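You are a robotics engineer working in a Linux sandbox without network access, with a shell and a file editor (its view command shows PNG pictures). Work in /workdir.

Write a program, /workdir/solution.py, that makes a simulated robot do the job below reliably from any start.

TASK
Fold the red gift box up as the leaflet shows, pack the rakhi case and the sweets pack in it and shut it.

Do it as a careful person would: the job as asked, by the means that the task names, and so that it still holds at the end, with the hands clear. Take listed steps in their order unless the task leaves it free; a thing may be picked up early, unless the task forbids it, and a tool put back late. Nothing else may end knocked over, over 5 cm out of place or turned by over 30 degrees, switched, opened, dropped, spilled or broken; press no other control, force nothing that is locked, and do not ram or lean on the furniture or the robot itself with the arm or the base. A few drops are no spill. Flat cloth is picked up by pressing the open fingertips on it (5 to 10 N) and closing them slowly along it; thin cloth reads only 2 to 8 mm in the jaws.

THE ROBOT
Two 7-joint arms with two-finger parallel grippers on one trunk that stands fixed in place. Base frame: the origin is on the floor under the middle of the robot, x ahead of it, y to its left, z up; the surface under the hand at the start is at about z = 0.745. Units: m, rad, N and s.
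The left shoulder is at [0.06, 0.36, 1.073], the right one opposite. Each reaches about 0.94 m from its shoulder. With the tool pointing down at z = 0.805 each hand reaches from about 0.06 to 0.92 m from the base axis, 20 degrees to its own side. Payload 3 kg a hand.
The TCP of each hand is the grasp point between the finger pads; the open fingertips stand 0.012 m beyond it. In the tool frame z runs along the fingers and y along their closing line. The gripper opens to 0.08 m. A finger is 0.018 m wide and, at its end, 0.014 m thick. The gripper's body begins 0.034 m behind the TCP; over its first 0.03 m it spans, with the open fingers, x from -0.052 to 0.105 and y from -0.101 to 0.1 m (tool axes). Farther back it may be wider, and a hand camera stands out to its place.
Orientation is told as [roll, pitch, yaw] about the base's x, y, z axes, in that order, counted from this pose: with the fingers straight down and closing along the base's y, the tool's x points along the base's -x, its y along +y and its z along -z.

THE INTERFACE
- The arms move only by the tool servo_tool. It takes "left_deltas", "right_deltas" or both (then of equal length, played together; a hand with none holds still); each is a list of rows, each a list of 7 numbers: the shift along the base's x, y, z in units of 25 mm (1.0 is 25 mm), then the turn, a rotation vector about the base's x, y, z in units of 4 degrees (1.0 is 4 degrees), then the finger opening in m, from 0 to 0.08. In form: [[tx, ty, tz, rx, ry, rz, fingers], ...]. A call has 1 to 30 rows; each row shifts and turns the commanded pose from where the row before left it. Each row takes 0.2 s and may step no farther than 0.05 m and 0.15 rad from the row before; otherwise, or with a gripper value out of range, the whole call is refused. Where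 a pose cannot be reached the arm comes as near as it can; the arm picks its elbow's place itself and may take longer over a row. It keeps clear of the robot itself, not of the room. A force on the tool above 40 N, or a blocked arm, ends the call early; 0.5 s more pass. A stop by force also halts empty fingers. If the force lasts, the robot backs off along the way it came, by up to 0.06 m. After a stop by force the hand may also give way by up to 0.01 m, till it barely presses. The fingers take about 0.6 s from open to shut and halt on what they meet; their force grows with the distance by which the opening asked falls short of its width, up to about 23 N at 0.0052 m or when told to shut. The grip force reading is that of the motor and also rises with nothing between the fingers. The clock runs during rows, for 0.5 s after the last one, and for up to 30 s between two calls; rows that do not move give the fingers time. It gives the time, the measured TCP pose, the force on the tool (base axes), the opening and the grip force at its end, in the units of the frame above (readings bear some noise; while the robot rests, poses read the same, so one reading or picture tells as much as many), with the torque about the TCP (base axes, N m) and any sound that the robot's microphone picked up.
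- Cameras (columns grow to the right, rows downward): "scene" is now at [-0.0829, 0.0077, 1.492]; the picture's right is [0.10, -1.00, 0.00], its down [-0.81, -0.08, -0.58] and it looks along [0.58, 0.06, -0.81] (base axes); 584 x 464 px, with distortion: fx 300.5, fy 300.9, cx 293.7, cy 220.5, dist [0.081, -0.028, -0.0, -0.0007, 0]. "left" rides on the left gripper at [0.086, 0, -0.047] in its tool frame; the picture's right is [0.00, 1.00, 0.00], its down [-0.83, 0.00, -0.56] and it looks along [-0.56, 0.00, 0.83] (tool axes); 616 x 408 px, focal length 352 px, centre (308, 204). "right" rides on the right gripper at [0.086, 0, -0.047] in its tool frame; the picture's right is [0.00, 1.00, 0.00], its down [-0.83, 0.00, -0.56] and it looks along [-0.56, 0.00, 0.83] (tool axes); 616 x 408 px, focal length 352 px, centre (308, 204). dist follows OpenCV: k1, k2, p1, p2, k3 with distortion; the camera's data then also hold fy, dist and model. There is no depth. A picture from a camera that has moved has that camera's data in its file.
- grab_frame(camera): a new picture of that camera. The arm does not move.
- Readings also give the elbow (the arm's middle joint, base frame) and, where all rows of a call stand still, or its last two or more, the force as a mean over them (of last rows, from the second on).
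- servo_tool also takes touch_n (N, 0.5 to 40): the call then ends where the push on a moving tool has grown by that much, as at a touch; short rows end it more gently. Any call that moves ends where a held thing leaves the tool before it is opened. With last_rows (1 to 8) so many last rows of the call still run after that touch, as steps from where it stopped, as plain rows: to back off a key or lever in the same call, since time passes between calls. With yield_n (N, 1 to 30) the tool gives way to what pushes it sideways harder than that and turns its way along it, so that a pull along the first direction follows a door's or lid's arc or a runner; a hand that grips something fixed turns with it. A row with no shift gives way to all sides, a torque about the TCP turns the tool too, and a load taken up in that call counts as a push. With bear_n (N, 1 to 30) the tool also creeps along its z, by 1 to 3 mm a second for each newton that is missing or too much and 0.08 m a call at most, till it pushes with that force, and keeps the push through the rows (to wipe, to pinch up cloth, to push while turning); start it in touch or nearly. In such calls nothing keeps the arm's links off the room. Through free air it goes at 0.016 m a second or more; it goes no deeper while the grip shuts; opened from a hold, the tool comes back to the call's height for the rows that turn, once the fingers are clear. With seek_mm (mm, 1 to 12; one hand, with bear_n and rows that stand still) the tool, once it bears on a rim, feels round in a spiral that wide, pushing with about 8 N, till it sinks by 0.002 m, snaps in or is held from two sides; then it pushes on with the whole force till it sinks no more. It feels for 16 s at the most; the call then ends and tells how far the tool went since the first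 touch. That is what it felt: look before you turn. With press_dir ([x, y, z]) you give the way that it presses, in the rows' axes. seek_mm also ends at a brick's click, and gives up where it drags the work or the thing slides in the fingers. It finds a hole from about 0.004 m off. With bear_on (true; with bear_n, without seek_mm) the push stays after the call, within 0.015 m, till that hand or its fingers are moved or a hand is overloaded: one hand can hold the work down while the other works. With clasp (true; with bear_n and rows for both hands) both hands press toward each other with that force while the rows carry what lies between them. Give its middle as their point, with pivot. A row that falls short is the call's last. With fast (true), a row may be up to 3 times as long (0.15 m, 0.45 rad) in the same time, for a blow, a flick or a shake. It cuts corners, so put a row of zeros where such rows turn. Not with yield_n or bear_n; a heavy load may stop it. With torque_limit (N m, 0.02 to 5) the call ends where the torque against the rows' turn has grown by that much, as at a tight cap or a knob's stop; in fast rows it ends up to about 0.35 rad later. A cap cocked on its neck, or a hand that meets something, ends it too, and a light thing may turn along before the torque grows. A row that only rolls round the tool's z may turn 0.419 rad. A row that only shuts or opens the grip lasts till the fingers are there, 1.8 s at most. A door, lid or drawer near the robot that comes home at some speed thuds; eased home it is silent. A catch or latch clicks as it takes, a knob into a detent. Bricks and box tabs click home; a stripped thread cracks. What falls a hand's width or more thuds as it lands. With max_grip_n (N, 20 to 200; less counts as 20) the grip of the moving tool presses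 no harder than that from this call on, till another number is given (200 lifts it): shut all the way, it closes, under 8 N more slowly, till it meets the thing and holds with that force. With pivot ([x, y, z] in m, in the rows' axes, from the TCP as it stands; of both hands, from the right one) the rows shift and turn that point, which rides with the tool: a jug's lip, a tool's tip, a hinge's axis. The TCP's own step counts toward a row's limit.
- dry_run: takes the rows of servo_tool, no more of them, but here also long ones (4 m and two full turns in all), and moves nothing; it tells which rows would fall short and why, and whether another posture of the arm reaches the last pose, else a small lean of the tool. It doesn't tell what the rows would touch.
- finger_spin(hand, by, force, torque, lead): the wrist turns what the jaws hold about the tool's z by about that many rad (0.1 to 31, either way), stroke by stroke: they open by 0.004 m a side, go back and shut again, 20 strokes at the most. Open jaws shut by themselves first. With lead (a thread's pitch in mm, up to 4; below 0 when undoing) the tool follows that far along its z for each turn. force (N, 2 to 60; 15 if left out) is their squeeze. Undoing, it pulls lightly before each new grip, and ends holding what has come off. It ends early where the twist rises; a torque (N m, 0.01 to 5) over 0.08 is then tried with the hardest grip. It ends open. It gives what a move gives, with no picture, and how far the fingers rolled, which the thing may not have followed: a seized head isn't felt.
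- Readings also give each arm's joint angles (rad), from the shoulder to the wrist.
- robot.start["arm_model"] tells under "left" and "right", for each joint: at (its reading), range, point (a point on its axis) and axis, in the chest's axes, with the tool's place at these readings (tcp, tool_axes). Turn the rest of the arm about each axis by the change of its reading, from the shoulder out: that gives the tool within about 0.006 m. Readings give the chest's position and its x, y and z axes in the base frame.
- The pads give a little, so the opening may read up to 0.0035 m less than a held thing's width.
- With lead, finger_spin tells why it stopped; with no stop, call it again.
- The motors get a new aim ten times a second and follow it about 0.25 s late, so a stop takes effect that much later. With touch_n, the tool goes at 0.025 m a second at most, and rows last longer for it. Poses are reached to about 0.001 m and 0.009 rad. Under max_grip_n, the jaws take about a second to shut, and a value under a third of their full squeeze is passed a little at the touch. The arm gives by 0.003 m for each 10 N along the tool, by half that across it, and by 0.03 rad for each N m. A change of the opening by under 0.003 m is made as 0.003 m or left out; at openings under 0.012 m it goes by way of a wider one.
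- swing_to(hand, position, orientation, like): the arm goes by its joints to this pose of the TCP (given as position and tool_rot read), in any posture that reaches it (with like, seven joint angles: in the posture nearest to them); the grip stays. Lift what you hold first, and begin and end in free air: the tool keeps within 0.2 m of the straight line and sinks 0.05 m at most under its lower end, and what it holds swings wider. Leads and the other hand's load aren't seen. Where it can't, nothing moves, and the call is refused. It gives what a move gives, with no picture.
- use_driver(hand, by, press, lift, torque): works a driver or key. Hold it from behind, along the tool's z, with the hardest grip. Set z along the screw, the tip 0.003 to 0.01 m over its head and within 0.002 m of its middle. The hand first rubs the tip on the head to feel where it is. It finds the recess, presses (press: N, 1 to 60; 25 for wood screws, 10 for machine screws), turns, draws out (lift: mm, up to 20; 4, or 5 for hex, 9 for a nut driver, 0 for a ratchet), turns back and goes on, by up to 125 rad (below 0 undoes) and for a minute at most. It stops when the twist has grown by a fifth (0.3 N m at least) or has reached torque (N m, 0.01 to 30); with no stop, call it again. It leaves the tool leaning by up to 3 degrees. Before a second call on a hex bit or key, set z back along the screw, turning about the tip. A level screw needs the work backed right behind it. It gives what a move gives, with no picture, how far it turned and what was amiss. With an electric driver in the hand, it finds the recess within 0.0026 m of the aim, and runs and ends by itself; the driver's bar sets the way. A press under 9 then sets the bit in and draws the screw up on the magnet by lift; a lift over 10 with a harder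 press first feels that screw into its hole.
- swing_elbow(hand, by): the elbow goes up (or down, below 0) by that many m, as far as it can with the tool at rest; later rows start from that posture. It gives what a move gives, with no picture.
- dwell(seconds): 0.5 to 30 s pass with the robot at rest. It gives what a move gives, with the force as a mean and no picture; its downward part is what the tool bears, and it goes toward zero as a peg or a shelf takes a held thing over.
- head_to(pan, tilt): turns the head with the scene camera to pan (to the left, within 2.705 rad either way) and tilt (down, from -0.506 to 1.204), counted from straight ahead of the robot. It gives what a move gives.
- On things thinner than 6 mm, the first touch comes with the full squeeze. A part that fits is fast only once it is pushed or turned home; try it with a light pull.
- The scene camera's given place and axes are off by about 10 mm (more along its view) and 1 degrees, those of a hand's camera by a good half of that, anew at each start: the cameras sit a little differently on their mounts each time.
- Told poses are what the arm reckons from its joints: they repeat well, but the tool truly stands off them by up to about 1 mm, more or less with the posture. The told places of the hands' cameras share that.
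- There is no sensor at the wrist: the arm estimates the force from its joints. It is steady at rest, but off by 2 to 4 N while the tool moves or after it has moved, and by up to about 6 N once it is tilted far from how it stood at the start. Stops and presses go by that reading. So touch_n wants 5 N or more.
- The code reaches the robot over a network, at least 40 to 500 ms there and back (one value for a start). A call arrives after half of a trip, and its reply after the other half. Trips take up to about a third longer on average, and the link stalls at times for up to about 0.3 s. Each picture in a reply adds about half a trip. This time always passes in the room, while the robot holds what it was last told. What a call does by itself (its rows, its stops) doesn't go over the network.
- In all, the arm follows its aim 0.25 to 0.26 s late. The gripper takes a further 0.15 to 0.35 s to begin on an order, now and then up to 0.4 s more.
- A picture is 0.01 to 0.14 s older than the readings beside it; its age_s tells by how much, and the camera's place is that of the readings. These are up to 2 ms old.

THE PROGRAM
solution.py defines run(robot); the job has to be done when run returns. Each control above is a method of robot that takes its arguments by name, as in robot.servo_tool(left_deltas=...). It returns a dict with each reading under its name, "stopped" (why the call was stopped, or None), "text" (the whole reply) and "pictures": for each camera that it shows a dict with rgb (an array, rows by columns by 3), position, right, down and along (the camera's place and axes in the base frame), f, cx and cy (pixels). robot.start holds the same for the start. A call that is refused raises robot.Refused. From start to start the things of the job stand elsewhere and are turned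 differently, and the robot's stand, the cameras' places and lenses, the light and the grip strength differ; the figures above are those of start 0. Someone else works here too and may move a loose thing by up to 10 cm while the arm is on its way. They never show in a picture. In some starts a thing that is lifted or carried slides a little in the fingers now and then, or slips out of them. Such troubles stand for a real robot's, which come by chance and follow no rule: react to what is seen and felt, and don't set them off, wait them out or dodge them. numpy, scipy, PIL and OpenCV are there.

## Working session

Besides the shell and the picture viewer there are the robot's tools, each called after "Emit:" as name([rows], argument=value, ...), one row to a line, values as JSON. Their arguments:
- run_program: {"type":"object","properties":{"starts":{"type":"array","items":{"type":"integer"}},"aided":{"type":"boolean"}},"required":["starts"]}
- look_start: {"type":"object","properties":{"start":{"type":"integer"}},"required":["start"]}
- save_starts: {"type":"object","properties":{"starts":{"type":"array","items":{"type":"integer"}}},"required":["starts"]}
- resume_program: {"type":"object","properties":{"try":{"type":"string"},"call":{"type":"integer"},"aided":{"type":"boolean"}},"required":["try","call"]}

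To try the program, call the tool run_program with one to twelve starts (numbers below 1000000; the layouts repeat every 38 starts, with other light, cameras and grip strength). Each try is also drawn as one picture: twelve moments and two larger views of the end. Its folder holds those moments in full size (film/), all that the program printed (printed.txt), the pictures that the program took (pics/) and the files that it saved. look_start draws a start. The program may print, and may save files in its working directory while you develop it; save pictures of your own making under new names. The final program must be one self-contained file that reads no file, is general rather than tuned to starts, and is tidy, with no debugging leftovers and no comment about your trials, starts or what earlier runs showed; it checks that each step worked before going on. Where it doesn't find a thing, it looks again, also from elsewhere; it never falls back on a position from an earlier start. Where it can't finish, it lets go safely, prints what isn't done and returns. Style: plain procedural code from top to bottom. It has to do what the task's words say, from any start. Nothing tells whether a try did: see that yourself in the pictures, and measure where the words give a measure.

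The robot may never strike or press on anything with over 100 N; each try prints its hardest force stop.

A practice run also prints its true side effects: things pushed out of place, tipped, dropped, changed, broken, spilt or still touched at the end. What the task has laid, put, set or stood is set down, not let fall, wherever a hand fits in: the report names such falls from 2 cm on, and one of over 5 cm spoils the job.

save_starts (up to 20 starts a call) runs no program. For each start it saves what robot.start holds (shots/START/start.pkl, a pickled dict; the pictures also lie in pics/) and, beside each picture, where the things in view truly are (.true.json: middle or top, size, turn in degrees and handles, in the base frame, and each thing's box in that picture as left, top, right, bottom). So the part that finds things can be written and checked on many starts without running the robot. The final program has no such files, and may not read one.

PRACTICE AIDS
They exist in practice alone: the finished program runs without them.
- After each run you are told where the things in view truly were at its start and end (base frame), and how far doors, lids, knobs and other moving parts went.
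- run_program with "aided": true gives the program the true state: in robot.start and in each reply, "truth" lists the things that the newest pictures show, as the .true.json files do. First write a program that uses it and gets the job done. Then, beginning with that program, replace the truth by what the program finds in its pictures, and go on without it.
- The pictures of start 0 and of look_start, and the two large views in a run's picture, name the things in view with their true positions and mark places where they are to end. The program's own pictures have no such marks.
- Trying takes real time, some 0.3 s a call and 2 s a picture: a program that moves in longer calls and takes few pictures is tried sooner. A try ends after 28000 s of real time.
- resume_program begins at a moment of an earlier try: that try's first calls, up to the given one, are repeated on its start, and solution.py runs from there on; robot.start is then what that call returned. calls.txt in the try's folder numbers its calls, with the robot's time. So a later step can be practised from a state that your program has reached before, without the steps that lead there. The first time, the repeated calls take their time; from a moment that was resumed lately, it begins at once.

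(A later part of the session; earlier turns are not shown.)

Emit:
run_program(starts=[38,39,40,41,42,43,45,46,47,48,50,51])

```text
start 38: the program ran to its end; ended at 1333 s after 660 calls; force stops 0; side effects: none; picture: runs/094_start38/film.png
truly, at the start (base frame, m): red gift box middle [0.451, 0.09, 0.746], turned -141.0 degrees; rakhi case middle [0.43, 0.299, 0.754], turned -178.0 degrees; red gift box inside top [0.452, 0.089, 0.748], turned -141.0 degrees; sweets pack middle [0.466, -0.249, 0.754], turned 23.0 degrees; red gift box lid flap middle [0.63, -0.128, 0.746], turned to 0.0 degrees (shut 90.0, open 0.0); red gift box lid middle [0.573, -0.059, 0.746], turned to 0.0 degrees (shut 90.0, open 0.0); red gift box right lid wing middle [0.503, -0.121, 0.746], turned to 0.0 degrees (shut 90.0, open 0.0); red gift box left lid wing middle [0.648, -0.002, 0.746], turned to 0.0 degrees (shut 90.0, open 0.0); red gift box left front ear middle [0.466, 0.235, 0.746], turned to -0.0 degrees (shut 90.0, open 0.0); red gift box back wall middle [0.514, 0.013, 0.746], turned to -0.0 degrees (shut 90.0, open 0.0); orange t-shirt middle [0.671, 0.454, 0.777], its own corners (two of the hem, then the upper outer ends) [[0.592, 0.45, 0.746], [0.664, 0.458, 0.746], [0.72, 0.356, 0.746], [0.616, 0.531, 0.746]], the middle of its top edge [0.755, 0.432, 0.75], 20% lying open; red gift box left side middle [0.531, 0.156, 0.746], turned to 0.0 degrees (shut 90.0, open 0.0); red gift box right back ear middle [0.433, -0.052, 0.746], turned to 0.0 degrees (shut 90.0, open 0.0); red gift box left back ear middle [0.594, 0.08, 0.746], turned to 0.0 degrees (shut 90.0, open 0.0); gift box leaflet middle [0.865, 0.056, 0.878], turned -89.0 degrees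; red gift box wall top middle [0.371, 0.187, 0.746], turned to -0.0 degrees (shut 90.0, open 0.0)
truly, at the end (base frame, m): red gift box wall top middle [0.438, 0.134, 0.792], turned to 88.7 degrees (shut 90.0, open 0.0); red gift box lid flap middle [0.438, 0.126, 0.775], turned to 87.2 degrees (shut 90.0, open 0.0); red gift box front wall middle [0.438, 0.138, 0.769], turned to 89.3 degrees (shut 90.0, open 0.0); red gift box inner wall middle [0.438, 0.13, 0.769], turned to 90.4 degrees (shut 90.0, open 0.0); red gift box back wall middle [0.438, -0.017, 0.769], turned to 87.1 degrees (shut 90.0, open 0.0); red gift box lid middle [0.438, 0.053, 0.792], turned to 92.3 degrees (shut 90.0, open 0.0); red gift box left lid wing middle [0.514, 0.057, 0.775], turned to 92.1 degrees (shut 90.0, open 0.0); red gift box right lid wing middle [0.362, 0.056, 0.775], turned to 95.3 degrees (shut 90.0, open 0.0); red gift box left side middle [0.519, 0.061, 0.769], turned to 89.9 degrees (shut 90.0, open 0.0); red gift box right side middle [0.356, 0.06, 0.769], turned to 90.4 degrees (shut 90.0, open 0.0); orange t-shirt middle [0.671, 0.454, 0.777], its own corners (two of the hem, then the upper outer ends) [[0.592, 0.45, 0.746], [0.664, 0.458, 0.746], [0.72, 0.356, 0.746], [0.616, 0.531, 0.746]], the middle of its top edge [0.755, 0.432, 0.75], 20% lying open
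truly, parts that move: red gift box lid flap turns from 90 (shut) to 0 (open) degrees: 0 at the start, -0.2 to 107.2 on the way, 87.2 at the end; red gift box lid turns from 90 (shut) to 0 (open) degrees: 0 at the start, -1.3 to 92.3 on the way, 92.3 at the end; red gift box right lid wing turns from 90 (shut) to 0 (open) degrees: 0 at the start, 0 to 161.8 on the way, 95.3 at the end; red gift box left lid wing turns from 90 (shut) to 0 (open) degrees: 0 at the start, 0 to 156.4 on the way, 92.1 at the end; red gift box left front ear turns from 90 (shut) to 0 (open) degrees: -0 at the start, -38.9 to 153.6 on the way, 89.6 at the end; red gift box back wall turns from 90 (shut) to 0 (open) degrees: -0 at the start, -1.5 to 90.6 on the way, 87.1 at the end; red gift box left side turns from 90 (shut) to 0 (open) degrees: 0 at the start, 0 to 149.1 on the way, 89.9 at the end; red gift box right back ear turns from 90 (shut) to 0 (open) degrees: 0 at the start, -44.1 to 156.4 on the way, 89.4 at the end
The box is folded, packed and shut.

start 39: the program ran to its end; ended at 1144 s after 610 calls; force stops 1, the hardest at 40 N; side effects: none; picture: runs/094_start39/film.png
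truly, at the start (base frame, m): red gift box middle [0.516, -0.057, 0.746], turned -136.0 degrees; rakhi case middle [0.429, 0.203, 0.754], turned -127.0 degrees; red gift box inside top [0.517, -0.058, 0.748], turned -136.0 degrees; sweets pack middle [0.459, -0.337, 0.754], turned 35.0 degrees; red gift box right back ear middle [0.51, -0.2, 0.746], turned to 0.0 degrees (shut 90.0, open 0.0); red gift box right lid wing middle [0.586, -0.263, 0.746], turned to 0.0 degrees (shut 90.0, open 0.0); red gift box right side middle [0.441, -0.13, 0.746], turned to 0.0 degrees (shut 90.0, open 0.0); red gift box back wall middle [0.585, -0.128, 0.746], turned to -0.0 degrees (shut 90.0, open 0.0); red gift box lid middle [0.651, -0.195, 0.746], turned to 0.0 degrees (shut 90.0, open 0.0); red gift box left side middle [0.59, 0.016, 0.746], turned to 0.0 degrees (shut 90.0, open 0.0); red gift box left front ear middle [0.519, 0.089, 0.746], turned to -0.0 degrees (shut 90.0, open 0.0); red gift box right front ear middle [0.37, -0.057, 0.746], turned to -0.0 degrees (shut 90.0, open 0.0); orange t-shirt middle [0.671, 0.355, 0.777], its own corners (two of the hem, then the upper outer ends) [[0.592, 0.35, 0.746], [0.664, 0.358, 0.746], [0.72, 0.256, 0.746], [0.616, 0.432, 0.746]], the middle of its top edge [0.755, 0.332, 0.75], 20% lying open; red gift box lid flap middle [0.713, -0.259, 0.746], turned to 0.0 degrees (shut 90.0, open 0.0); red gift box left back ear middle [0.659, -0.054, 0.746], turned to 0.0 degrees (shut 90.0, open 0.0); gift box leaflet middle [0.912, -0.031, 0.878], turned -89.0 degrees
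truly, at the end (base frame, m): red gift box wall top middle [0.438, 0.135, 0.792], turned to 87.6 degrees (shut 90.0, open 0.0); red gift box lid flap middle [0.438, 0.127, 0.774], turned to 86.8 degrees (shut 90.0, open 0.0); red gift box front wall middle [0.438, 0.138, 0.769], turned to 89.3 degrees (shut 90.0, open 0.0); red gift box back wall middle [0.438, -0.016, 0.769], turned to 87.2 degrees (shut 90.0, open 0.0); red gift box inner wall middle [0.438, 0.131, 0.77], turned to 91.5 degrees (shut 90.0, open 0.0); red gift box lid middle [0.438, 0.054, 0.792], turned to 92.7 degrees (shut 90.0, open 0.0); red gift box left lid wing middle [0.513, 0.058, 0.775], turned to 95.3 degrees (shut 90.0, open 0.0); red gift box right lid wing middle [0.363, 0.057, 0.775], turned to 95.2 degrees (shut 90.0, open 0.0); red gift box left side middle [0.52, 0.062, 0.769], turned to 89.5 degrees (shut 90.0, open 0.0); red gift box right side middle [0.356, 0.061, 0.769], turned to 89.9 degrees (shut 90.0, open 0.0); orange t-shirt middle [0.671, 0.355, 0.777], its own corners (two of the hem, then the upper outer ends) [[0.592, 0.35, 0.746], [0.664, 0.358, 0.746], [0.72, 0.256, 0.746], [0.616, 0.432, 0.746]], the middle of its top edge [0.755, 0.332, 0.75], 20% lying open
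truly, parts that move: red gift box right back ear turns from 90 (shut) to 0 (open) degrees: 0 at the start, -37 to 153.8 on the way, 89.4 at the end; red gift box right lid wing turns from 90 (shut) to 0 (open) degrees: 0 at the start, 0 to 161.9 on the way, 95.2 at the end; red gift box right side turns from 90 (shut) to 0 (open) degrees: 0 at the start, 0 to 148.7 on the way, 89.9 at the end; red gift box back wall turns from 90 (shut) to 0 (open) degrees: -0 at the start, -1.4 to 90.5 on the way, 87.2 at the end; red gift box lid turns from 90 (shut) to 0 (open) degrees: 0 at the start, -1.2 to 92.7 on the way, 92.7 at the end; red gift box left side turns from 90 (shut) to 0 (open) degrees: 0 at the start, 0 to 147.8 on the way, 89.5 at the end; red gift box left front ear turns from 90 (shut) to 0 (open) degrees: -0 at the start, -33 to 148.8 on the way, 89.6 at the end; red gift box right front ear turns from 90 (shut) to 0 (open) degrees: -0 at the start, -37 to 149.5 on the way, 89.6 at the end
Trouble while folding the wings: stopped in row 3 (left hand): the force on the tool passed its limit at 40 N (the readings are from after the stop); the commanded pose is now the measured one.
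The box is folded, packed and shut.

start 40: the program ran to its end; ended at 1228 s after 600 calls; force stops 0; side effects: none; picture: runs/094_start40/film.png
truly, at the start (base frame, m): red gift box middle [0.485, 0.03, 0.746], turned -119.0 degrees; rakhi case middle [0.433, 0.295, 0.754], turned 112.0 degrees; red gift box inside top [0.486, 0.029, 0.748], turned -119.0 degrees; sweets pack middle [0.502, -0.265, 0.754], turned 173.0 degrees; orange t-shirt middle [0.671, 0.454, 0.777], its own corners (two of the hem, then the upper outer ends) [[0.592, 0.45, 0.746], [0.664, 0.458, 0.746], [0.72, 0.356, 0.746], [0.616, 0.531, 0.746]], the middle of its top edge [0.755, 0.432, 0.75], 20% lying open; red gift box left side middle [0.536, 0.12, 0.746], turned to 0.0 degrees (shut 90.0, open 0.0); red gift box left front ear middle [0.447, 0.17, 0.746], turned to -0.0 degrees (shut 90.0, open 0.0); red gift box right lid wing middle [0.609, -0.149, 0.746], turned to 0.0 degrees (shut 90.0, open 0.0); red gift box right back ear middle [0.519, -0.109, 0.746], turned to 0.0 degrees (shut 90.0, open 0.0); red gift box left back ear middle [0.621, 0.072, 0.746], turned to 0.0 degrees (shut 90.0, open 0.0); red gift box right side middle [0.433, -0.061, 0.746], turned to 0.0 degrees (shut 90.0, open 0.0); red gift box lid middle [0.653, -0.065, 0.746], turned to 0.0 degrees (shut 90.0, open 0.0); red gift box back wall middle [0.571, -0.019, 0.746], turned to -0.0 degrees (shut 90.0, open 0.0); red gift box front wall middle [0.398, 0.078, 0.746], turned to -0.0 degrees (shut 90.0, open 0.0); red gift box lid flap middle [0.731, -0.109, 0.746], turned to 0.0 degrees (shut 90.0, open 0.0); red gift box wall top middle [0.375, 0.091, 0.746], turned to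 -0.0 degrees (shut 90.0, open 0.0)
truly, at the end (base frame, m): red gift box wall top middle [0.44, 0.134, 0.792], turned to 88.2 degrees (shut 90.0, open 0.0); red gift box lid flap middle [0.44, 0.126, 0.775], turned to 87.3 degrees (shut 90.0, open 0.0); red gift box front wall middle [0.44, 0.138, 0.769], turned to 89.3 degrees (shut 90.0, open 0.0); red gift box inner wall middle [0.44, 0.131, 0.77], turned to 90.9 degrees (shut 90.0, open 0.0); red gift box back wall middle [0.44, -0.017, 0.769], turned to 87.1 degrees (shut 90.0, open 0.0); red gift box lid middle [0.44, 0.054, 0.792], turned to 92.1 degrees (shut 90.0, open 0.0); red gift box right lid wing middle [0.364, 0.057, 0.775], turned to 93.2 degrees (shut 90.0, open 0.0); red gift box left lid wing middle [0.516, 0.057, 0.775], turned to 93.1 degrees (shut 90.0, open 0.0); red gift box right side middle [0.358, 0.061, 0.769], turned to 89.8 degrees (shut 90.0, open 0.0); red gift box left side middle [0.521, 0.061, 0.769], turned to 89.7 degrees (shut 90.0, open 0.0); orange t-shirt middle [0.671, 0.454, 0.777], its own corners (two of the hem, then the upper outer ends) [[0.592, 0.45, 0.746], [0.664, 0.458, 0.746], [0.72, 0.356, 0.746], [0.616, 0.531, 0.746]], the middle of its top edge [0.755, 0.432, 0.75], 20% lying open
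truly, parts that move: red gift box left side turns from 90 (shut) to 0 (open) degrees: 0 at the start, 0 to 148.7 on the way, 89.7 at the end; red gift box left front ear turns from 90 (shut) to 0 (open) degrees: -0 at the start, -37.1 to 148.4 on the way, 89.6 at the end; red gift box right lid wing turns from 90 (shut) to 0 (open) degrees: 0 at the start, 0 to 158.4 on the way, 93.2 at the end; red gift box right back ear turns from 90 (shut) to 0 (open) degrees: 0 at the start, -44.2 to 157.1 on the way, 89.4 at the end; red gift box left back ear turns from 90 (shut) to 0 (open) degrees: 0 at the start, -37.1 to 156.9 on the way, 89.4 at the end; red gift box right side turns from 90 (shut) to 0 (open) degrees: 0 at the start, 0 to 150.5 on the way, 89.8 at the end; red gift box lid turns from 90 (shut) to 0 (open) degrees: 0 at the start, -1.4 to 92.1 on the way, 92.1 at the end; red gift box back wall turns from 90 (shut) to 0 (open) degrees: -0 at the start, -1.3 to 90.6 on the way, 87.1 at the end
The box is folded, packed and shut.

start 41: the program ran to its end; ended at 1190 s after 646 calls; force stops 0; side effects: none; picture: runs/094_start41/film.png
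truly, at the start (base frame, m): red gift box middle [0.686, 0.069, 0.746], turned 117.0 degrees; rakhi case middle [0.654, 0.327, 0.754], turned -16.0 degrees; red gift box inside top [0.684, 0.068, 0.748], turned 117.0 degrees; sweets pack middle [0.652, -0.281, 0.754], turned 94.0 degrees; red gift box left lid wing middle [0.554, -0.104, 0.746], turned to 0.0 degrees (shut 90.0, open 0.0); red gift box right back ear middle [0.551, 0.117, 0.746], turned to 0.0 degrees (shut 90.0, open 0.0); red gift box lid flap middle [0.434, -0.059, 0.746], turned to 0.0 degrees (shut 90.0, open 0.0); red gift box lid middle [0.513, -0.018, 0.746], turned to 0.0 degrees (shut 90.0, open 0.0); red gift box right lid wing middle [0.468, 0.064, 0.746], turned to 0.0 degrees (shut 90.0, open 0.0); red gift box right side middle [0.639, 0.162, 0.746], turned to 0.0 degrees (shut 90.0, open 0.0); red gift box left back ear middle [0.645, -0.068, 0.746], turned to 0.0 degrees (shut 90.0, open 0.0); red gift box back wall middle [0.597, 0.024, 0.746], turned to -0.0 degrees (shut 90.0, open 0.0); red gift box right front ear middle [0.729, 0.208, 0.746], turned to -0.0 degrees (shut 90.0, open 0.0); red gift box left side middle [0.733, -0.024, 0.746], turned to 0.0 degrees (shut 90.0, open 0.0); red gift box front wall middle [0.774, 0.114, 0.746], turned to -0.0 degrees (shut 90.0, open 0.0); red gift box wall top middle [0.797, 0.126, 0.746], turned to -0.0 degrees (shut 90.0, open 0.0)
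truly, at the end (base frame, m): red gift box wall top middle [0.52, 0.135, 0.792], turned to 87.4 degrees (shut 90.0, open 0.0); red gift box lid flap middle [0.52, 0.127, 0.773], turned to 86.7 degrees (shut 90.0, open 0.0); red gift box front wall middle [0.52, 0.139, 0.769], turned to 89.3 degrees (shut 90.0, open 0.0); red gift box back wall middle [0.52, -0.016, 0.769], turned to 87.2 degrees (shut 90.0, open 0.0); red gift box inner wall middle [0.52, 0.132, 0.77], turned to 91.6 degrees (shut 90.0, open 0.0); red gift box lid middle [0.52, 0.055, 0.791], turned to 92.8 degrees (shut 90.0, open 0.0); red gift box left lid wing middle [0.596, 0.057, 0.774], turned to 92.7 degrees (shut 90.0, open 0.0); red gift box right lid wing middle [0.444, 0.058, 0.774], turned to 93.3 degrees (shut 90.0, open 0.0); red gift box left side middle [0.601, 0.062, 0.769], turned to 90.0 degrees (shut 90.0, open 0.0); red gift box right side middle [0.438, 0.062, 0.769], turned to 89.9 degrees (shut 90.0, open 0.0); orange t-shirt middle [0.821, 0.454, 0.777], its own corners (two of the hem, then the upper outer ends) [[0.742, 0.45, 0.746], [0.814, 0.458, 0.746], [0.87, 0.356, 0.746], [0.766, 0.531, 0.746]], the middle of its top edge [0.905, 0.432, 0.75], 20% lying open
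truly, parts that move: red gift box left lid wing turns from 90 (shut) to 0 (open) degrees: 0 at the start, 0 to 157.9 on the way, 92.7 at the end; red gift box right back ear turns from 90 (shut) to 0 (open) degrees: 0 at the start, -37 to 154.2 on the way, 89.4 at the end; red gift box lid flap turns from 90 (shut) to 0 (open) degrees: 0 at the start, 0 to 106.5 on the way, 86.7 at the end; red gift box lid turns from 90 (shut) to 0 (open) degrees: 0 at the start, -1.3 to 92.8 on the way, 92.8 at the end; red gift box right lid wing turns from 90 (shut) to 0 (open) degrees: 0 at the start, 0 to 159 on the way, 93.3 at the end; red gift box right side turns from 90 (shut) to 0 (open) degrees: 0 at the start, 0 to 148.7 on the way, 89.9 at the end; red gift box left back ear turns from 90 (shut) to 0 (open) degrees: 0 at the start, -38.5 to 153.2 on the way, 89.4 at the end; red gift box back wall turns from 90 (shut) to 0 (open) degrees: -0 at the start, -1.5 to 90.5 on the way, 87.2 at the end
The box is folded, packed and shut.

start 42: the program ran to its end; ended at 1224 s after 596 calls; force stops 0; side effects: none; picture: runs/094_start42/film.png
truly, at the start (base frame, m): red gift box middle [0.472, -0.063, 0.746], turned -71.0 degrees; rakhi case middle [0.501, 0.243, 0.754], turned -58.0 degrees; red gift box inside top [0.473, -0.062, 0.748], turned -71.0 degrees; sweets pack middle [0.515, -0.231, 0.754], turned -174.0 degrees; red gift box left lid wing middle [0.626, 0.09, 0.746], turned to 0.0 degrees (shut 90.0, open 0.0); red gift box right front ear middle [0.409, -0.195, 0.746], turned to -0.0 degrees (shut 90.0, open 0.0); red gift box right side middle [0.506, -0.161, 0.746], turned to 0.0 degrees (shut 90.0, open 0.0); red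 gift box lid flap middle [0.739, 0.029, 0.746], turned to 0.0 degrees (shut 90.0, open 0.0); red gift box left back ear middle [0.531, 0.067, 0.746], turned to 0.0 degrees (shut 90.0, open 0.0); red gift box lid middle [0.654, 0.0, 0.746], turned to 0.0 degrees (shut 90.0, open 0.0); red gift box right back ear middle [0.599, -0.129, 0.746], turned to 0.0 degrees (shut 90.0, open 0.0); red gift box front wall middle [0.378, -0.095, 0.746], turned to -0.0 degrees (shut 90.0, open 0.0); red gift box wall top middle [0.353, -0.104, 0.746], turned to -0.0 degrees (shut 90.0, open 0.0); red gift box inner wall middle [0.329, -0.112, 0.746], turned to 0.0 degrees (shut 90.0, open 0.0); orange t-shirt middle [0.721, 0.455, 0.777], its own corners (two of the hem, then the upper outer ends) [[0.642, 0.45, 0.746], [0.714, 0.458, 0.746], [0.77, 0.356, 0.746], [0.666, 0.532, 0.746]], the middle of its top edge [0.805, 0.432, 0.75], 20% lying open; red gift box back wall middle [0.566, -0.031, 0.746], turned to -0.0 degrees (shut 90.0, open 0.0)
truly, at the end (base frame, m): red gift box wall top middle [0.437, 0.136, 0.792], turned to 86.8 degrees (shut 90.0, open 0.0); red gift box lid flap middle [0.437, 0.128, 0.774], turned to 86.8 degrees (shut 90.0, open 0.0); red gift box front wall middle [0.437, 0.139, 0.769], turned to 89.3 degrees (shut 90.0, open 0.0); red gift box inner wall middle [0.437, 0.132, 0.77], turned to 92.3 degrees (shut 90.0, open 0.0); red gift box back wall middle [0.438, -0.015, 0.769], turned to 87.2 degrees (shut 90.0, open 0.0); red gift box lid middle [0.438, 0.055, 0.792], turned to 92.7 degrees (shut 90.0, open 0.0); red gift box right lid wing middle [0.362, 0.057, 0.775], turned to 94.5 degrees (shut 90.0, open 0.0); red gift box left lid wing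 middle [0.513, 0.059, 0.775], turned to 95.5 degrees (shut 90.0, open 0.0); red gift box left side middle [0.52, 0.063, 0.769], turned to 89.1 degrees (shut 90.0, open 0.0); red gift box right side middle [0.356, 0.062, 0.769], turned to 89.9 degrees (shut 90.0, open 0.0); orange t-shirt middle [0.721, 0.455, 0.777], its own corners (two of the hem, then the upper outer ends) [[0.642, 0.45, 0.746], [0.714, 0.458, 0.746], [0.77, 0.356, 0.746], [0.666, 0.532, 0.746]], the middle of its top edge [0.805, 0.432, 0.75], 20% lying open
truly, parts that move: red gift box left lid wing turns from 90 (shut) to 0 (open) degrees: 0 at the start, 0 to 162.4 on the way, 95.5 at the end; red gift box right front ear turns from 90 (shut) to 0 (open) degrees: -0 at the start, -39 to 151.2 on the way, 89.6 at the end; red gift box right side turns from 90 (shut) to 0 (open) degrees: 0 at the start, 0 to 149.2 on the way, 89.9 at the end; red gift box lid flap turns from 90 (shut) to 0 (open) degrees: 0 at the start, 0 to 106.2 on the way, 86.8 at the end; red gift box left back ear turns from 90 (shut) to 0 (open) degrees: 0 at the start, -28 to 155.2 on the way, 89.3 at the end; red gift box lid turns from 90 (shut) to 0 (open) degrees: 0 at the start, -1 to 92.7 on the way, 92.7 at the end; red gift box right back ear turns from 90 (shut) to 0 (open) degrees: 0 at the start, -39 to 152.9 on the way, 89.4 at the end; red gift box front wall turns from 90 (shut) to 0 (open) degrees: -0 at the start, -0.1 to 90.6 on the way, 89.3 at the end
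The box is folded, packed and shut.

start 43: the program ran to its end; ended at 1138 s after 593 calls; force stops 0; side effects: none; picture: runs/094_start43/film.png
truly, at the start (base frame, m): red gift box middle [0.508, 0.017, 0.746], turned -72.0 degrees; rakhi case middle [0.454, 0.237, 0.754], turned -113.0 degrees; red gift box inside top [0.509, 0.018, 0.748], turned -72.0 degrees; sweets pack middle [0.437, -0.257, 0.754], turned -73.0 degrees; red gift box right front ear middle [0.442, -0.113, 0.746], turned to -0.0 degrees (shut 90.0, open 0.0); red gift box right side middle [0.539, -0.082, 0.746], turned to 0.0 degrees (shut 90.0, open 0.0); orange t-shirt middle [0.671, 0.405, 0.777], its own corners (two of the hem, then the upper outer ends) [[0.592, 0.4, 0.746], [0.664, 0.408, 0.746], [0.72, 0.306, 0.746], [0.616, 0.482, 0.746]], the middle of its top edge [0.755, 0.382, 0.75], 20% lying open; red gift box right back ear middle [0.633, -0.052, 0.746], turned to 0.0 degrees (shut 90.0, open 0.0); red gift box front wall middle [0.413, -0.013, 0.746], turned to -0.0 degrees (shut 90.0, open 0.0); red gift box wall top middle [0.388, -0.021, 0.746], turned to -0.0 degrees (shut 90.0, open 0.0); red gift box left lid wing middle [0.666, 0.167, 0.746], turned to 0.0 degrees (shut 90.0, open 0.0); red gift box left back ear middle [0.57, 0.146, 0.746], turned to 0.0 degrees (shut 90.0, open 0.0); red gift box inner wall middle [0.364, -0.028, 0.746], turned to 0.0 degrees (shut 90.0, open 0.0); red gift box back wall middle [0.602, 0.048, 0.746], turned to -0.0 degrees (shut 90.0, open 0.0); red gift box left side middle [0.476, 0.117, 0.746], turned to 0.0 degrees (shut 90.0, open 0.0); red gift box right lid wing middle [0.723, -0.013, 0.746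], turned to 0.0 degrees (shut 90.0, open 0.0)
truly, at the end (base frame, m): red gift box wall top middle [0.44, 0.133, 0.792], turned to 87.3 degrees (shut 90.0, open 0.0); red gift box lid flap middle [0.44, 0.125, 0.775], turned to 87.1 degrees (shut 90.0, open 0.0); red gift box front wall middle [0.44, 0.136, 0.769], turned to 89.3 degrees (shut 90.0, open 0.0); red gift box back wall middle [0.439, -0.018, 0.769], turned to 87.1 degrees (shut 90.0, open 0.0); red gift box inner wall middle [0.44, 0.129, 0.77], turned to 91.8 degrees (shut 90.0, open 0.0); red gift box lid middle [0.44, 0.052, 0.792], turned to 92.3 degrees (shut 90.0, open 0.0); red gift box left lid wing middle [0.516, 0.055, 0.775], turned to 93.8 degrees (shut 90.0, open 0.0); red gift box right lid wing middle [0.364, 0.056, 0.775], turned to 94.1 degrees (shut 90.0, open 0.0); red gift box right side middle [0.358, 0.06, 0.769], turned to 89.6 degrees (shut 90.0, open 0.0); red gift box left side middle [0.522, 0.059, 0.769], turned to 89.1 degrees (shut 90.0, open 0.0); orange t-shirt middle [0.671, 0.405, 0.777], its own corners (two of the hem, then the upper outer ends) [[0.592, 0.4, 0.746], [0.664, 0.408, 0.746], [0.72, 0.306, 0.746], [0.616, 0.482, 0.746]], the middle of its top edge [0.755, 0.382, 0.75], 20% lying open
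truly, parts that move: red gift box right front ear turns from 90 (shut) to 0 (open) degrees: -0 at the start, -37.5 to 151.3 on the way, 89.6 at the end; red gift box right side turns from 90 (shut) to 0 (open) degrees: 0 at the start, 0 to 148.8 on the way, 89.6 at the end; red gift box right back ear turns from 90 (shut) to 0 (open) degrees: 0 at the start, -37.5 to 154.7 on the way, 89.4 at the end; red gift box front wall turns from 90 (shut) to 0 (open) degrees: -0 at the start, -0.1 to 90.6 on the way, 89.3 at the end; red gift box wall top turns from 90 (shut) to 0 (open) degrees: -0 at the start, -0 to 98.4 on the way, 87.3 at the end; red gift box left lid wing turns from 90 (shut) to 0 (open) degrees: 0 at the start, 0 to 159.5 on the way, 93.8 at the end; red gift box left back ear turns from 90 (shut) to 0 (open) degrees: 0 at the start, -28.2 to 152.9 on the way, 89.3 at the end; red gift box inner wall turns from 90 (shut) to 0 (open) degrees: 0 at the start, 0 to 106.8 on the way, 91.8 at the end
The box is folded, packed and shut.

start 45: the program ran to its end; ended at 1332 s after 594 calls; force stops 0; side effects: none; picture: runs/094_start45/film.png
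truly, at the start (base frame, m): red gift box middle [0.523, 0.001, 0.746], turned -96.0 degrees; rakhi case middle [0.517, 0.264, 0.754], turned 63.0 degrees; red gift box inside top [0.524, 0.001, 0.748], turned -96.0 degrees; sweets pack middle [0.484, -0.212, 0.754], turned 134.0 degrees; red gift box right back ear middle [0.609, -0.113, 0.746], turned to 0.0 degrees (shut 90.0, open 0.0); red gift box right side middle [0.511, -0.102, 0.746], turned to 0.0 degrees (shut 90.0, open 0.0); red gift box right lid wing middle [0.707, -0.115, 0.746], turned to 0.0 degrees (shut 90.0, open 0.0); red gift box left side middle [0.534, 0.105, 0.746], turned to 0.0 degrees (shut 90.0, open 0.0); red gift box left front ear middle [0.433, 0.116, 0.746], turned to -0.0 degrees (shut 90.0, open 0.0); red gift box back wall middle [0.621, -0.01, 0.746], turned to -0.0 degrees (shut 90.0, open 0.0); red gift box left back ear middle [0.632, 0.093, 0.746], turned to 0.0 degrees (shut 90.0, open 0.0); orange t-shirt middle [0.721, 0.454, 0.777], its own corners (two of the hem, then the upper outer ends) [[0.642, 0.45, 0.746], [0.714, 0.458, 0.746], [0.77, 0.356, 0.746], [0.666, 0.531, 0.746]], the middle of its top edge [0.805, 0.432, 0.75], 20% lying open; red gift box lid middle [0.715, -0.021, 0.746], turned to 0.0 degrees (shut 90.0, open 0.0); red gift box right front ear middle [0.41, -0.091, 0.746], turned to -0.0 degrees (shut 90.0, open 0.0); red gift box lid flap middle [0.804, -0.031, 0.746], turned to 0.0 degrees (shut 90.0, open 0.0); red gift box front wall middle [0.424, 0.012, 0.746], turned to -0.0 degrees (shut 90.0, open 0.0)
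truly, at the end (base frame, m): red gift box wall top middle [0.441, 0.134, 0.792], turned to 87.0 degrees (shut 90.0, open 0.0); red gift box lid flap middle [0.441, 0.125, 0.774], turned to 87.0 degrees (shut 90.0, open 0.0); red gift box front wall middle [0.441, 0.137, 0.769], turned to 89.3 degrees (shut 90.0, open 0.0); red gift box back wall middle [0.442, -0.017, 0.769], turned to 87.2 degrees (shut 90.0, open 0.0); red gift box inner wall middle [0.441, 0.13, 0.77], turned to 92.1 degrees (shut 90.0, open 0.0); red gift box lid middle [0.441, 0.053, 0.792], turned to 92.4 degrees (shut 90.0, open 0.0); red gift box right lid wing middle [0.366, 0.055, 0.775], turned to 95.2 degrees (shut 90.0, open 0.0); red gift box left lid wing middle [0.517, 0.057, 0.775], turned to 95.1 degrees (shut 90.0, open 0.0); red gift box left side middle [0.523, 0.061, 0.769], turned to 89.4 degrees (shut 90.0, open 0.0); red gift box right side middle [0.36, 0.059, 0.769], turned to 90.1 degrees (shut 90.0, open 0.0); orange t-shirt middle [0.721, 0.454, 0.777], its own corners (two of the hem, then the upper outer ends) [[0.642, 0.45, 0.746], [0.714, 0.458, 0.746], [0.77, 0.356, 0.746], [0.666, 0.531, 0.746]], the middle of its top edge [0.805, 0.432, 0.75], 20% lying open
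truly, parts that move: red gift box right back ear turns from 90 (shut) to 0 (open) degrees: 0 at the start, -43.7 to 158.5 on the way, 89.4 at the end; red gift box right side turns from 90 (shut) to 0 (open) degrees: 0 at the start, 0 to 150.3 on the way, 90.1 at the end; red gift box right lid wing turns from 90 (shut) to 0 (open) degrees: 0 at the start, 0 to 161.3 on the way, 95.2 at the end; red gift box left side turns from 90 (shut) to 0 (open) degrees: 0 at the start, 0 to 147.2 on the way, 89.4 at the end; red gift box left front ear turns from 90 (shut) to 0 (open) degrees: -0 at the start, -30.5 to 148.5 on the way, 89.6 at the end; red gift box back wall turns from 90 (shut) to 0 (open) degrees: -0 at the start, -1.5 to 90.6 on the way, 87.2 at the end; red gift box left back ear turns from 90 (shut) to 0 (open) degrees: 0 at the start, -30.5 to 155 on the way, 89.3 at the end; red gift box lid turns from 90 (shut) to 0 (open) degrees: 0 at the start, -0.9 to 92.4 on the way, 92.4 at the end
The box is folded, packed and shut.

start 46: the program ran to its end; ended at 1098 s after 597 calls; force stops 0; side effects: none; picture: runs/094_start46/film.png
truly, at the start (base frame, m): red gift box middle [0.533, -0.032, 0.746], turned -125.0 degrees; rakhi case middle [0.541, 0.313, 0.754], turned -137.0 degrees; red gift box inside top [0.534, -0.033, 0.748], turned -125.0 degrees; sweets pack middle [0.489, -0.224, 0.754], turned -131.0 degrees; red gift box right back ear middle [0.554, -0.174, 0.746], turned to 0.0 degrees (shut 90.0, open 0.0); red gift box right side middle [0.473, -0.118, 0.746], turned to 0.0 degrees (shut 90.0, open 0.0); orange t-shirt middle [0.721, 0.455, 0.777], its own corners (two of the hem, then the upper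 outer ends) [[0.642, 0.45, 0.746], [0.714, 0.458, 0.746], [0.77, 0.356, 0.746], [0.666, 0.532, 0.746]], the middle of its top edge [0.805, 0.432, 0.75], 20% lying open; red gift box right lid wing middle [0.639, -0.222, 0.746], turned to 0.0 degrees (shut 90.0, open 0.0); red gift box right front ear middle [0.39, -0.059, 0.746], turned to -0.0 degrees (shut 90.0, open 0.0); red gift box back wall middle [0.614, -0.089, 0.746], turned to -0.0 degrees (shut 90.0, open 0.0); red gift box lid middle [0.691, -0.143, 0.746], turned to 0.0 degrees (shut 90.0, open 0.0); red gift box left front ear middle [0.509, 0.111, 0.746], turned to -0.0 degrees (shut 90.0, open 0.0); red gift box front wall middle [0.451, 0.025, 0.746], turned to -0.0 degrees (shut 90.0, open 0.0); red gift box wall top middle [0.43, 0.04, 0.746], turned to -0.0 degrees (shut 90.0, open 0.0); red gift box left side middle [0.593, 0.053, 0.746], turned to 0.0 degrees (shut 90.0, open 0.0); red gift box inner wall middle [0.409, 0.054, 0.746], turned to 0.0 degrees (shut 90.0, open 0.0)
truly, at the end (base frame, m): red gift box wall top middle [0.441, 0.133, 0.792], turned to 88.2 degrees (shut 90.0, open 0.0); red gift box lid flap middle [0.441, 0.125, 0.773], turned to 86.6 degrees (shut 90.0, open 0.0); red gift box front wall middle [0.441, 0.137, 0.769], turned to 89.3 degrees (shut 90.0, open 0.0); red gift box back wall middle [0.442, -0.018, 0.769], turned to 87.2 degrees (shut 90.0, open 0.0); red gift box inner wall middle [0.441, 0.13, 0.77], turned to 90.8 degrees (shut 90.0, open 0.0); red gift box lid middle [0.441, 0.053, 0.791], turned to 92.9 degrees (shut 90.0, open 0.0); red gift box right lid wing middle [0.366, 0.055, 0.774], turned to 93.7 degrees (shut 90.0, open 0.0); red gift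 box left lid wing middle [0.517, 0.056, 0.774], turned to 95.4 degrees (shut 90.0, open 0.0); red gift box left side middle [0.523, 0.06, 0.769], turned to 90.5 degrees (shut 90.0, open 0.0); red gift box right side middle [0.36, 0.059, 0.769], turned to 89.8 degrees (shut 90.0, open 0.0); orange t-shirt middle [0.721, 0.455, 0.777], its own corners (two of the hem, then the upper outer ends) [[0.642, 0.45, 0.746], [0.714, 0.458, 0.746], [0.77, 0.356, 0.746], [0.666, 0.532, 0.746]], the middle of its top edge [0.805, 0.432, 0.75], 20% lying open
truly, parts that move: red gift box right back ear turns from 90 (shut) to 0 (open) degrees: 0 at the start, -38.5 to 159.2 on the way, 89.4 at the end; red gift box right side turns from 90 (shut) to 0 (open) degrees: 0 at the start, 0 to 149.1 on the way, 89.8 at the end; red gift box right lid wing turns from 90 (shut) to 0 (open) degrees: 0 at the start, 0 to 159.6 on the way, 93.7 at the end; red gift box right front ear turns from 90 (shut) to 0 (open) degrees: -0 at the start, -38.5 to 151.7 on the way, 89.6 at the end; red gift box back wall turns from 90 (shut) to 0 (open) degrees: -0 at the start, -1.3 to 90.6 on the way, 87.2 at the end; red gift box lid turns from 90 (shut) to 0 (open) degrees: 0 at the start, -1 to 92.9 on the way, 92.9 at the end; red gift box left front ear turns from 90 (shut) to 0 (open) degrees: -0 at the start, -51.4 to 145.1 on the way, 89.6 at the end; red gift box front wall turns from 90 (shut) to 0 (open) degrees: -0 at the start, -0.1 to 90.6 on the way, 89.3 at the end
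The box is folded, packed and shut.

start 47: the program ran to its end; ended at 1271 s after 634 calls; force stops 0; side effects: none; picture: runs/094_start47/film.png
truly, at the start (base frame, m): red gift box middle [0.525, 0.045, 0.746], turned -101.0 degrees; rakhi case middle [0.553, 0.359, 0.754], turned -61.0 degrees; red gift box inside top [0.527, 0.044, 0.748], turned -101.0 degrees; sweets pack middle [0.531, -0.183, 0.754], turned 64.0 degrees; red gift box left front ear middle [0.445, 0.166, 0.746], turned to -0.0 degrees (shut 90.0, open 0.0); red gift box left side middle [0.545, 0.147, 0.746], turned to 0.0 degrees (shut 90.0, open 0.0); red gift box right back ear middle [0.603, -0.076, 0.746], turned to 0.0 degrees (shut 90.0, open 0.0); red gift box right lid wing middle [0.701, -0.084, 0.746], turned to 0.0 degrees (shut 90.0, open 0.0); red gift box left back ear middle [0.642, 0.128, 0.746], turned to 0.0 degrees (shut 90.0, open 0.0); red gift box front wall middle [0.428, 0.063, 0.746], turned to -0.0 degrees (shut 90.0, open 0.0); red gift box wall top middle [0.402, 0.068, 0.746], turned to -0.0 degrees (shut 90.0, open 0.0); red gift box inner wall middle [0.377, 0.073, 0.746], turned to 0.0 degrees (shut 90.0, open 0.0); red gift box right side middle [0.506, -0.058, 0.746], turned to 0.0 degrees (shut 90.0, open 0.0); red gift box back wall middle [0.623, 0.026, 0.746], turned to -0.0 degrees (shut 90.0, open 0.0); red gift box lid middle [0.715, 0.009, 0.746], turned to 0.0 degrees (shut 90.0, open 0.0); red gift box left lid wing middle [0.736, 0.101, 0.746], turned to 0.0 degrees (shut 90.0, open 0.0)
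truly, at the end (base frame, m): red gift box wall top middle [0.473, 0.134, 0.792], turned to 88.0 degrees (shut 90.0, open 0.0); red gift box lid flap middle [0.473, 0.126, 0.774], turned to 87.0 degrees (shut 90.0, open 0.0); red gift box back wall middle [0.474, -0.017, 0.769], turned to 87.2 degrees (shut 90.0, open 0.0); red gift box front wall middle [0.473, 0.137, 0.769], turned to 89.3 degrees (shut 90.0, open 0.0); red gift box inner wall middle [0.473, 0.13, 0.77], turned to 91.1 degrees (shut 90.0, open 0.0); red gift box lid middle [0.474, 0.053, 0.792], turned to 92.5 degrees (shut 90.0, open 0.0); red gift box right lid wing middle [0.398, 0.055, 0.775], turned to 96.1 degrees (shut 90.0, open 0.0); red gift box left lid wing middle [0.549, 0.057, 0.775], turned to 95.1 degrees (shut 90.0, open 0.0); red gift box right side middle [0.392, 0.059, 0.769], turned to 90.4 degrees (shut 90.0, open 0.0); red gift box left side middle [0.555, 0.061, 0.769], turned to 89.7 degrees (shut 90.0, open 0.0)
truly, parts that move: red gift box left front ear turns from 90 (shut) to 0 (open) degrees: -0 at the start, -29.1 to 145.9 on the way, 89.6 at the end; red gift box left side turns from 90 (shut) to 0 (open) degrees: 0 at the start, 0 to 146.9 on the way, 89.7 at the end; red gift box right back ear turns from 90 (shut) to 0 (open) degrees: 0 at the start, -43.5 to 156 on the way, 89.4 at the end; red gift box right lid wing turns from 90 (shut) to 0 (open) degrees: 0 at the start, 0 to 163.2 on the way, 96.1 at the end; red gift box left back ear turns from 90 (shut) to 0 (open) degrees: 0 at the start, -29.1 to 155.7 on the way, 89.4 at the end; red gift box front wall turns from 90 (shut) to 0 (open) degrees: -0 at the start, -0.1 to 90.6 on the way, 89.3 at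 the end; red gift box wall top turns from 90 (shut) to 0 (open) degrees: -0 at the start, -0 to 98.5 on the way, 88 at the end; red gift box inner wall turns from 90 (shut) to 0 (open) degrees: 0 at the start, -0.2 to 106.6 on the way, 91.1 at the end
The box is folded, packed and shut.

start 48: the program ran to its end; ended at 780 s after 456 calls; force stops 0; side effects: none; picture: runs/094_start48/film.png
truly, at the start (base frame, m): red gift box middle [0.578, -0.122, 0.746], turned -117.0 degrees; rakhi case middle [0.588, 0.157, 0.754], turned 135.0 degrees; red gift box inside top [0.58, -0.123, 0.748], turned -117.0 degrees; sweets pack middle [0.593, -0.324, 0.754], turned -61.0 degrees; red gift box left front ear middle [0.534, 0.017, 0.746], turned to -0.0 degrees (shut 90.0, open 0.0); red gift box inner wall middle [0.444, -0.054, 0.746], turned to 0.0 degrees (shut 90.0, open 0.0); red gift box wall top middle [0.467, -0.065, 0.746], turned to -0.0 degrees (shut 90.0, open 0.0); red gift box right back ear middle [0.62, -0.259, 0.746], turned to 0.0 degrees (shut 90.0, open 0.0); red gift box front wall middle [0.49, -0.077, 0.746], turned to -0.0 degrees (shut 90.0, open 0.0); red gift box right lid wing middle [0.711, -0.294, 0.746], turned to 0.0 degrees (shut 90.0, open 0.0); red gift box left side middle [0.625, -0.029, 0.746], turned to 0.0 degrees (shut 90.0, open 0.0); red gift box right side middle [0.531, -0.215, 0.746], turned to 0.0 degrees (shut 90.0, open 0.0); red gift box right front ear middle [0.441, -0.169, 0.746], turned to -0.0 degrees (shut 90.0, open 0.0); red gift box back wall middle [0.667, -0.167, 0.746], turned to -0.0 degrees (shut 90.0, open 0.0); red gift box lid middle [0.751, -0.209, 0.746], turned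 to 0.0 degrees (shut 90.0, open 0.0); red gift box left back ear middle [0.713, -0.073, 0.746], turned to 0.0 degrees (shut 90.0, open 0.0)
truly, at the end (base frame, m): red gift box middle [0.459, -0.03, 0.747], turned -91.0 degrees; rakhi case middle [0.468, 0.375, 0.754], turned -180.0 degrees; red gift box inside top [0.461, -0.03, 0.748], turned -91.0 degrees; sweets pack middle [0.469, -0.375, 0.754], turned -180.0 degrees; red gift box right side middle [0.458, -0.111, 0.769], turned to 89.8 degrees (shut 90.0, open 0.0); red gift box right back ear middle [0.533, -0.087, 0.769], turned to 86.4 degrees (shut 90.0, open 0.0); red gift box right front ear middle [0.384, -0.081, 0.769], turned to 87.2 degrees (shut 90.0, open 0.0); red gift box left side middle [0.461, 0.052, 0.769], turned to 89.0 degrees (shut 90.0, open 0.0); red gift box right lid wing middle [0.654, -0.127, 0.747], turned to 1.2 degrees (shut 90.0, open 0.0); orange t-shirt middle [0.771, 0.355, 0.777], its own corners (two of the hem, then the upper outer ends) [[0.692, 0.35, 0.746], [0.764, 0.358, 0.746], [0.82, 0.256, 0.746], [0.716, 0.432, 0.746]], the middle of its top edge [0.855, 0.332, 0.75], 20% lying open; red gift box inner wall middle [0.378, -0.028, 0.793], turned to 65.7 degrees (shut 90.0, open 0.0); red gift box left back ear middle [0.535, 0.025, 0.769], turned to 86.4 degrees (shut 90.0, open 0.0); red gift box wall top middle [0.355, -0.028, 0.785], turned to 50.7 degrees (shut 90.0, open 0.0); red gift box left front ear middle [0.385, 0.025, 0.769], turned to 86.5 degrees (shut 90.0, open 0.0); red gift box back wall middle [0.558, -0.031, 0.747], turned to 0.0 degrees (shut 90.0, open 0.0); red gift box front wall middle [0.369, -0.028, 0.764], turned to 51.8 degrees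 (shut 90.0, open 0.0)
truly, parts that move: red gift box left front ear turns from 90 (shut) to 0 (open) degrees: -0 at the start, -39.7 to 148.6 on the way, 86.5 at the end; red gift box inner wall turns from 90 (shut) to 0 (open) degrees: 0 at the start, -0.3 to 111.5 on the way, 65.7 at the end; red gift box wall top turns from 90 (shut) to 0 (open) degrees: -0 at the start, -0 to 98.5 on the way, 50.7 at the end; red gift box right back ear turns from 90 (shut) to 0 (open) degrees: 0 at the start, -45.4 to 155.6 on the way, 86.4 at the end; red gift box front wall turns from 90 (shut) to 0 (open) degrees: -0 at the start, -0.2 to 90.6 on the way, 51.8 at the end; red gift box right lid wing turns from 90 (shut) to 0 (open) degrees: 0 at the start, 0 to 1.6 on the way, 1.2 at the end; red gift box left side turns from 90 (shut) to 0 (open) degrees: 0 at the start, 0 to 149.4 on the way, 89 at the end; red gift box right side turns from 90 (shut) to 0 (open) degrees: 0 at the start, 0 to 150.8 on the way, 89.8 at the end
Trouble while creasing the lid: the box does not look as it should.
Trouble while creasing the lid: the box does not look as it should.
Trouble while creasing the lid: the box does not look as it should.
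Trouble while creasing the lid: a finger came down on the wall.
Not done: creasing the lid, raising the back wall, folding the wings, folding the flap, packing the gifts, shutting the lid.

start 50: the program ran to its end; ended at 1171 s after 594 calls; force stops 0; side effects: none; picture: runs/094_start50/film.png
truly, at the start (base frame, m): red gift box middle [0.528, -0.022, 0.746], turned -97.0 degrees; rakhi case middle [0.575, 0.197, 0.754], turned 20.0 degrees; red gift box inside top [0.529, -0.022, 0.748], turned -97.0 degrees; sweets pack middle [0.529, -0.309, 0.754], turned 167.0 degrees; red gift box right back ear middle [0.613, -0.136, 0.746], turned to 0.0 degrees (shut 90.0, open 0.0); red gift box right side middle [0.515, -0.125, 0.746], turned to 0.0 degrees (shut 90.0, open 0.0); red gift box left side middle [0.54, 0.082, 0.746], turned to 0.0 degrees (shut 90.0, open 0.0); red gift box left front ear middle [0.438, 0.093, 0.746], turned to -0.0 degrees (shut 90.0, open 0.0); red gift box right lid wing middle [0.711, -0.138, 0.746], turned to 0.0 degrees (shut 90.0, open 0.0); red gift box right front ear middle [0.414, -0.113, 0.746], turned to -0.0 degrees (shut 90.0, open 0.0); red gift box left back ear middle [0.638, 0.07, 0.746], turned to 0.0 degrees (shut 90.0, open 0.0); red gift box back wall middle [0.626, -0.033, 0.746], turned to -0.0 degrees (shut 90.0, open 0.0); red gift box front wall middle [0.429, -0.01, 0.746], turned to -0.0 degrees (shut 90.0, open 0.0); red gift box wall top middle [0.403, -0.007, 0.746], turned to -0.0 degrees (shut 90.0, open 0.0); red gift box lid middle [0.72, -0.044, 0.746], turned to 0.0 degrees (shut 90.0, open 0.0); red gift box inner wall middle [0.378, -0.004, 0.746], turned to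 0.0 degrees (shut 90.0, open 0.0)
truly, at the end (base frame, m): red gift box wall top middle [0.473, 0.134, 0.792], turned to 87.6 degrees (shut 90.0, open 0.0); red gift box lid flap middle [0.473, 0.126, 0.775], turned to 87.1 degrees (shut 90.0, open 0.0); red gift box front wall middle [0.473, 0.138, 0.769], turned to 89.3 degrees (shut 90.0, open 0.0); red gift box back wall middle [0.472, -0.017, 0.769], turned to 87.2 degrees (shut 90.0, open 0.0); red gift box inner wall middle [0.473, 0.131, 0.77], turned to 91.5 degrees (shut 90.0, open 0.0); red gift box lid middle [0.472, 0.054, 0.792], turned to 92.3 degrees (shut 90.0, open 0.0); red gift box right lid wing middle [0.397, 0.057, 0.775], turned to 96.0 degrees (shut 90.0, open 0.0); red gift box left lid wing middle [0.548, 0.056, 0.775], turned to 93.3 degrees (shut 90.0, open 0.0); red gift box right side middle [0.391, 0.061, 0.769], turned to 89.9 degrees (shut 90.0, open 0.0); red gift box left side middle [0.554, 0.06, 0.769], turned to 89.3 degrees (shut 90.0, open 0.0); orange t-shirt middle [0.771, 0.405, 0.777], its own corners (two of the hem, then the upper outer ends) [[0.692, 0.4, 0.746], [0.764, 0.408, 0.746], [0.82, 0.306, 0.746], [0.716, 0.482, 0.746]], the middle of its top edge [0.855, 0.382, 0.75], 20% lying open
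truly, parts that move: red gift box right back ear turns from 90 (shut) to 0 (open) degrees: 0 at the start, -47.6 to 157.2 on the way, 89.4 at the end; red gift box right side turns from 90 (shut) to 0 (open) degrees: 0 at the start, 0 to 151.3 on the way, 89.9 at the end; red gift box left side turns from 90 (shut) to 0 (open) degrees: 0 at the start, 0 to 147.7 on the way, 89.3 at the end; red gift box left front ear turns from 90 (shut) to 0 (open) degrees: -0 at the start, -32.5 to 150.2 on the way, 89.6 at the end; red gift box right lid wing turns from 90 (shut) to 0 (open) degrees: 0 at the start, 0 to 163.1 on the way, 96 at the end; red gift box right front ear turns from 90 (shut) to 0 (open) degrees: -0 at the start, -47.6 to 150.6 on the way, 89.6 at the end; red gift box left back ear turns from 90 (shut) to 0 (open) degrees: 0 at the start, -32.4 to 158.3 on the way, 89.3 at the end; red gift box back wall turns from 90 (shut) to 0 (open) degrees: -0 at the start, -1.3 to 90.5 on the way, 87.2 at the end
The box is folded, packed and shut.

start 51: the program ran to its end; ended at 1272 s after 593 calls; force stops 0; side effects: none; picture: runs/094_start51/film.png
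truly, at the start (base frame, m): red gift box middle [0.454, 0.103, 0.746], turned -123.0 degrees; rakhi case middle [0.498, 0.309, 0.754], turned -154.0 degrees; red gift box inside top [0.455, 0.102, 0.748], turned -123.0 degrees; sweets pack middle [0.445, -0.211, 0.754], turned 101.0 degrees; red gift box right lid wing middle [0.567, -0.082, 0.746], turned to 0.0 degrees (shut 90.0, open 0.0); red gift box right back ear middle [0.48, -0.038, 0.746], turned to 0.0 degrees (shut 90.0, open 0.0); red gift box lid middle [0.616, -0.002, 0.746], turned to 0.0 degrees (shut 90.0, open 0.0); red gift box back wall middle [0.537, 0.049, 0.746], turned to -0.0 degrees (shut 90.0, open 0.0); red gift box lid flap middle [0.691, -0.051, 0.746], turned to 0.0 degrees (shut 90.0, open 0.0); red gift box right side middle [0.397, 0.016, 0.746], turned to 0.0 degrees (shut 90.0, open 0.0); red gift box left lid wing middle [0.669, 0.075, 0.746], turned to 0.0 degrees (shut 90.0, open 0.0); red gift box left back ear middle [0.593, 0.137, 0.746], turned to 0.0 degrees (shut 90.0, open 0.0); red gift box left front ear middle [0.425, 0.246, 0.746], turned to -0.0 degrees (shut 90.0, open 0.0); orange t-shirt middle [0.671, 0.454, 0.777], its own corners (two of the hem, then the upper outer ends) [[0.592, 0.45, 0.746], [0.664, 0.458, 0.746], [0.72, 0.356, 0.746], [0.616, 0.531, 0.746]], the middle of its top edge [0.755, 0.432, 0.75], 20% lying open; red gift box left side middle [0.51, 0.191, 0.746], turned to 0.0 degrees (shut 90.0, open 0.0); gift box leaflet middle [0.883, 0.003, 0.878], turned -94.0 degrees
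truly, at the end (base frame, m): red gift box wall top middle [0.439, 0.135, 0.792], turned to 87.4 degrees (shut 90.0, open 0.0); red gift box lid flap middle [0.438, 0.126, 0.776], turned to 87.4 degrees (shut 90.0, open 0.0); red gift box front wall middle [0.439, 0.138, 0.769], turned to 89.3 degrees (shut 90.0, open 0.0); red gift box inner wall middle [0.438, 0.131, 0.77], turned to 91.7 degrees (shut 90.0, open 0.0); red gift box back wall middle [0.437, -0.017, 0.769], turned to 87.1 degrees (shut 90.0, open 0.0); red gift box lid middle [0.438, 0.054, 0.793], turned to 92.0 degrees (shut 90.0, open 0.0); red gift box left lid wing middle [0.514, 0.056, 0.776], turned to 93.6 degrees (shut 90.0, open 0.0); red gift box right lid wing middle [0.362, 0.057, 0.776], turned to 94.6 degrees (shut 90.0, open 0.0); red gift box left side middle [0.52, 0.06, 0.769], turned to 89.1 degrees (shut 90.0, open 0.0); red gift box right side middle [0.356, 0.062, 0.769], turned to 89.2 degrees (shut 90.0, open 0.0); orange t-shirt middle [0.671, 0.454, 0.777], its own corners (two of the hem, then the upper outer ends) [[0.592, 0.45, 0.746], [0.664, 0.458, 0.746], [0.72, 0.356, 0.746], [0.616, 0.531, 0.746]], the middle of its top edge [0.755, 0.432, 0.75], 20% lying open
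truly, parts that move: red gift box right lid wing turns from 90 (shut) to 0 (open) degrees: 0 at the start, 0 to 161.1 on the way, 94.6 at the end; red gift box right back ear turns from 90 (shut) to 0 (open) degrees: 0 at the start, -37.4 to 155.9 on the way, 89.3 at the end; red gift box lid turns from 90 (shut) to 0 (open) degrees: 0 at the start, -1.4 to 92 on the way, 92 at the end; red gift box back wall turns from 90 (shut) to 0 (open) degrees: -0 at the start, -1.3 to 90.6 on the way, 87.1 at the end; red gift box lid flap turns from 90 (shut) to 0 (open) degrees: 0 at the start, 0 to 107.6 on the way, 87.4 at the end; red gift box right side turns from 90 (shut) to 0 (open) degrees: 0 at the start, 0 to 148.8 on the way, 89.2 at the end; red gift box left lid wing turns from 90 (shut) to 0 (open) degrees: 0 at the start, 0 to 158.9 on the way, 93.6 at the end; red gift box left back ear turns from 90 (shut) to 0 (open) degrees: 0 at the start, -34.2 to 155.4 on the way, 89.3 at the end
The box is folded, packed and shut.
```

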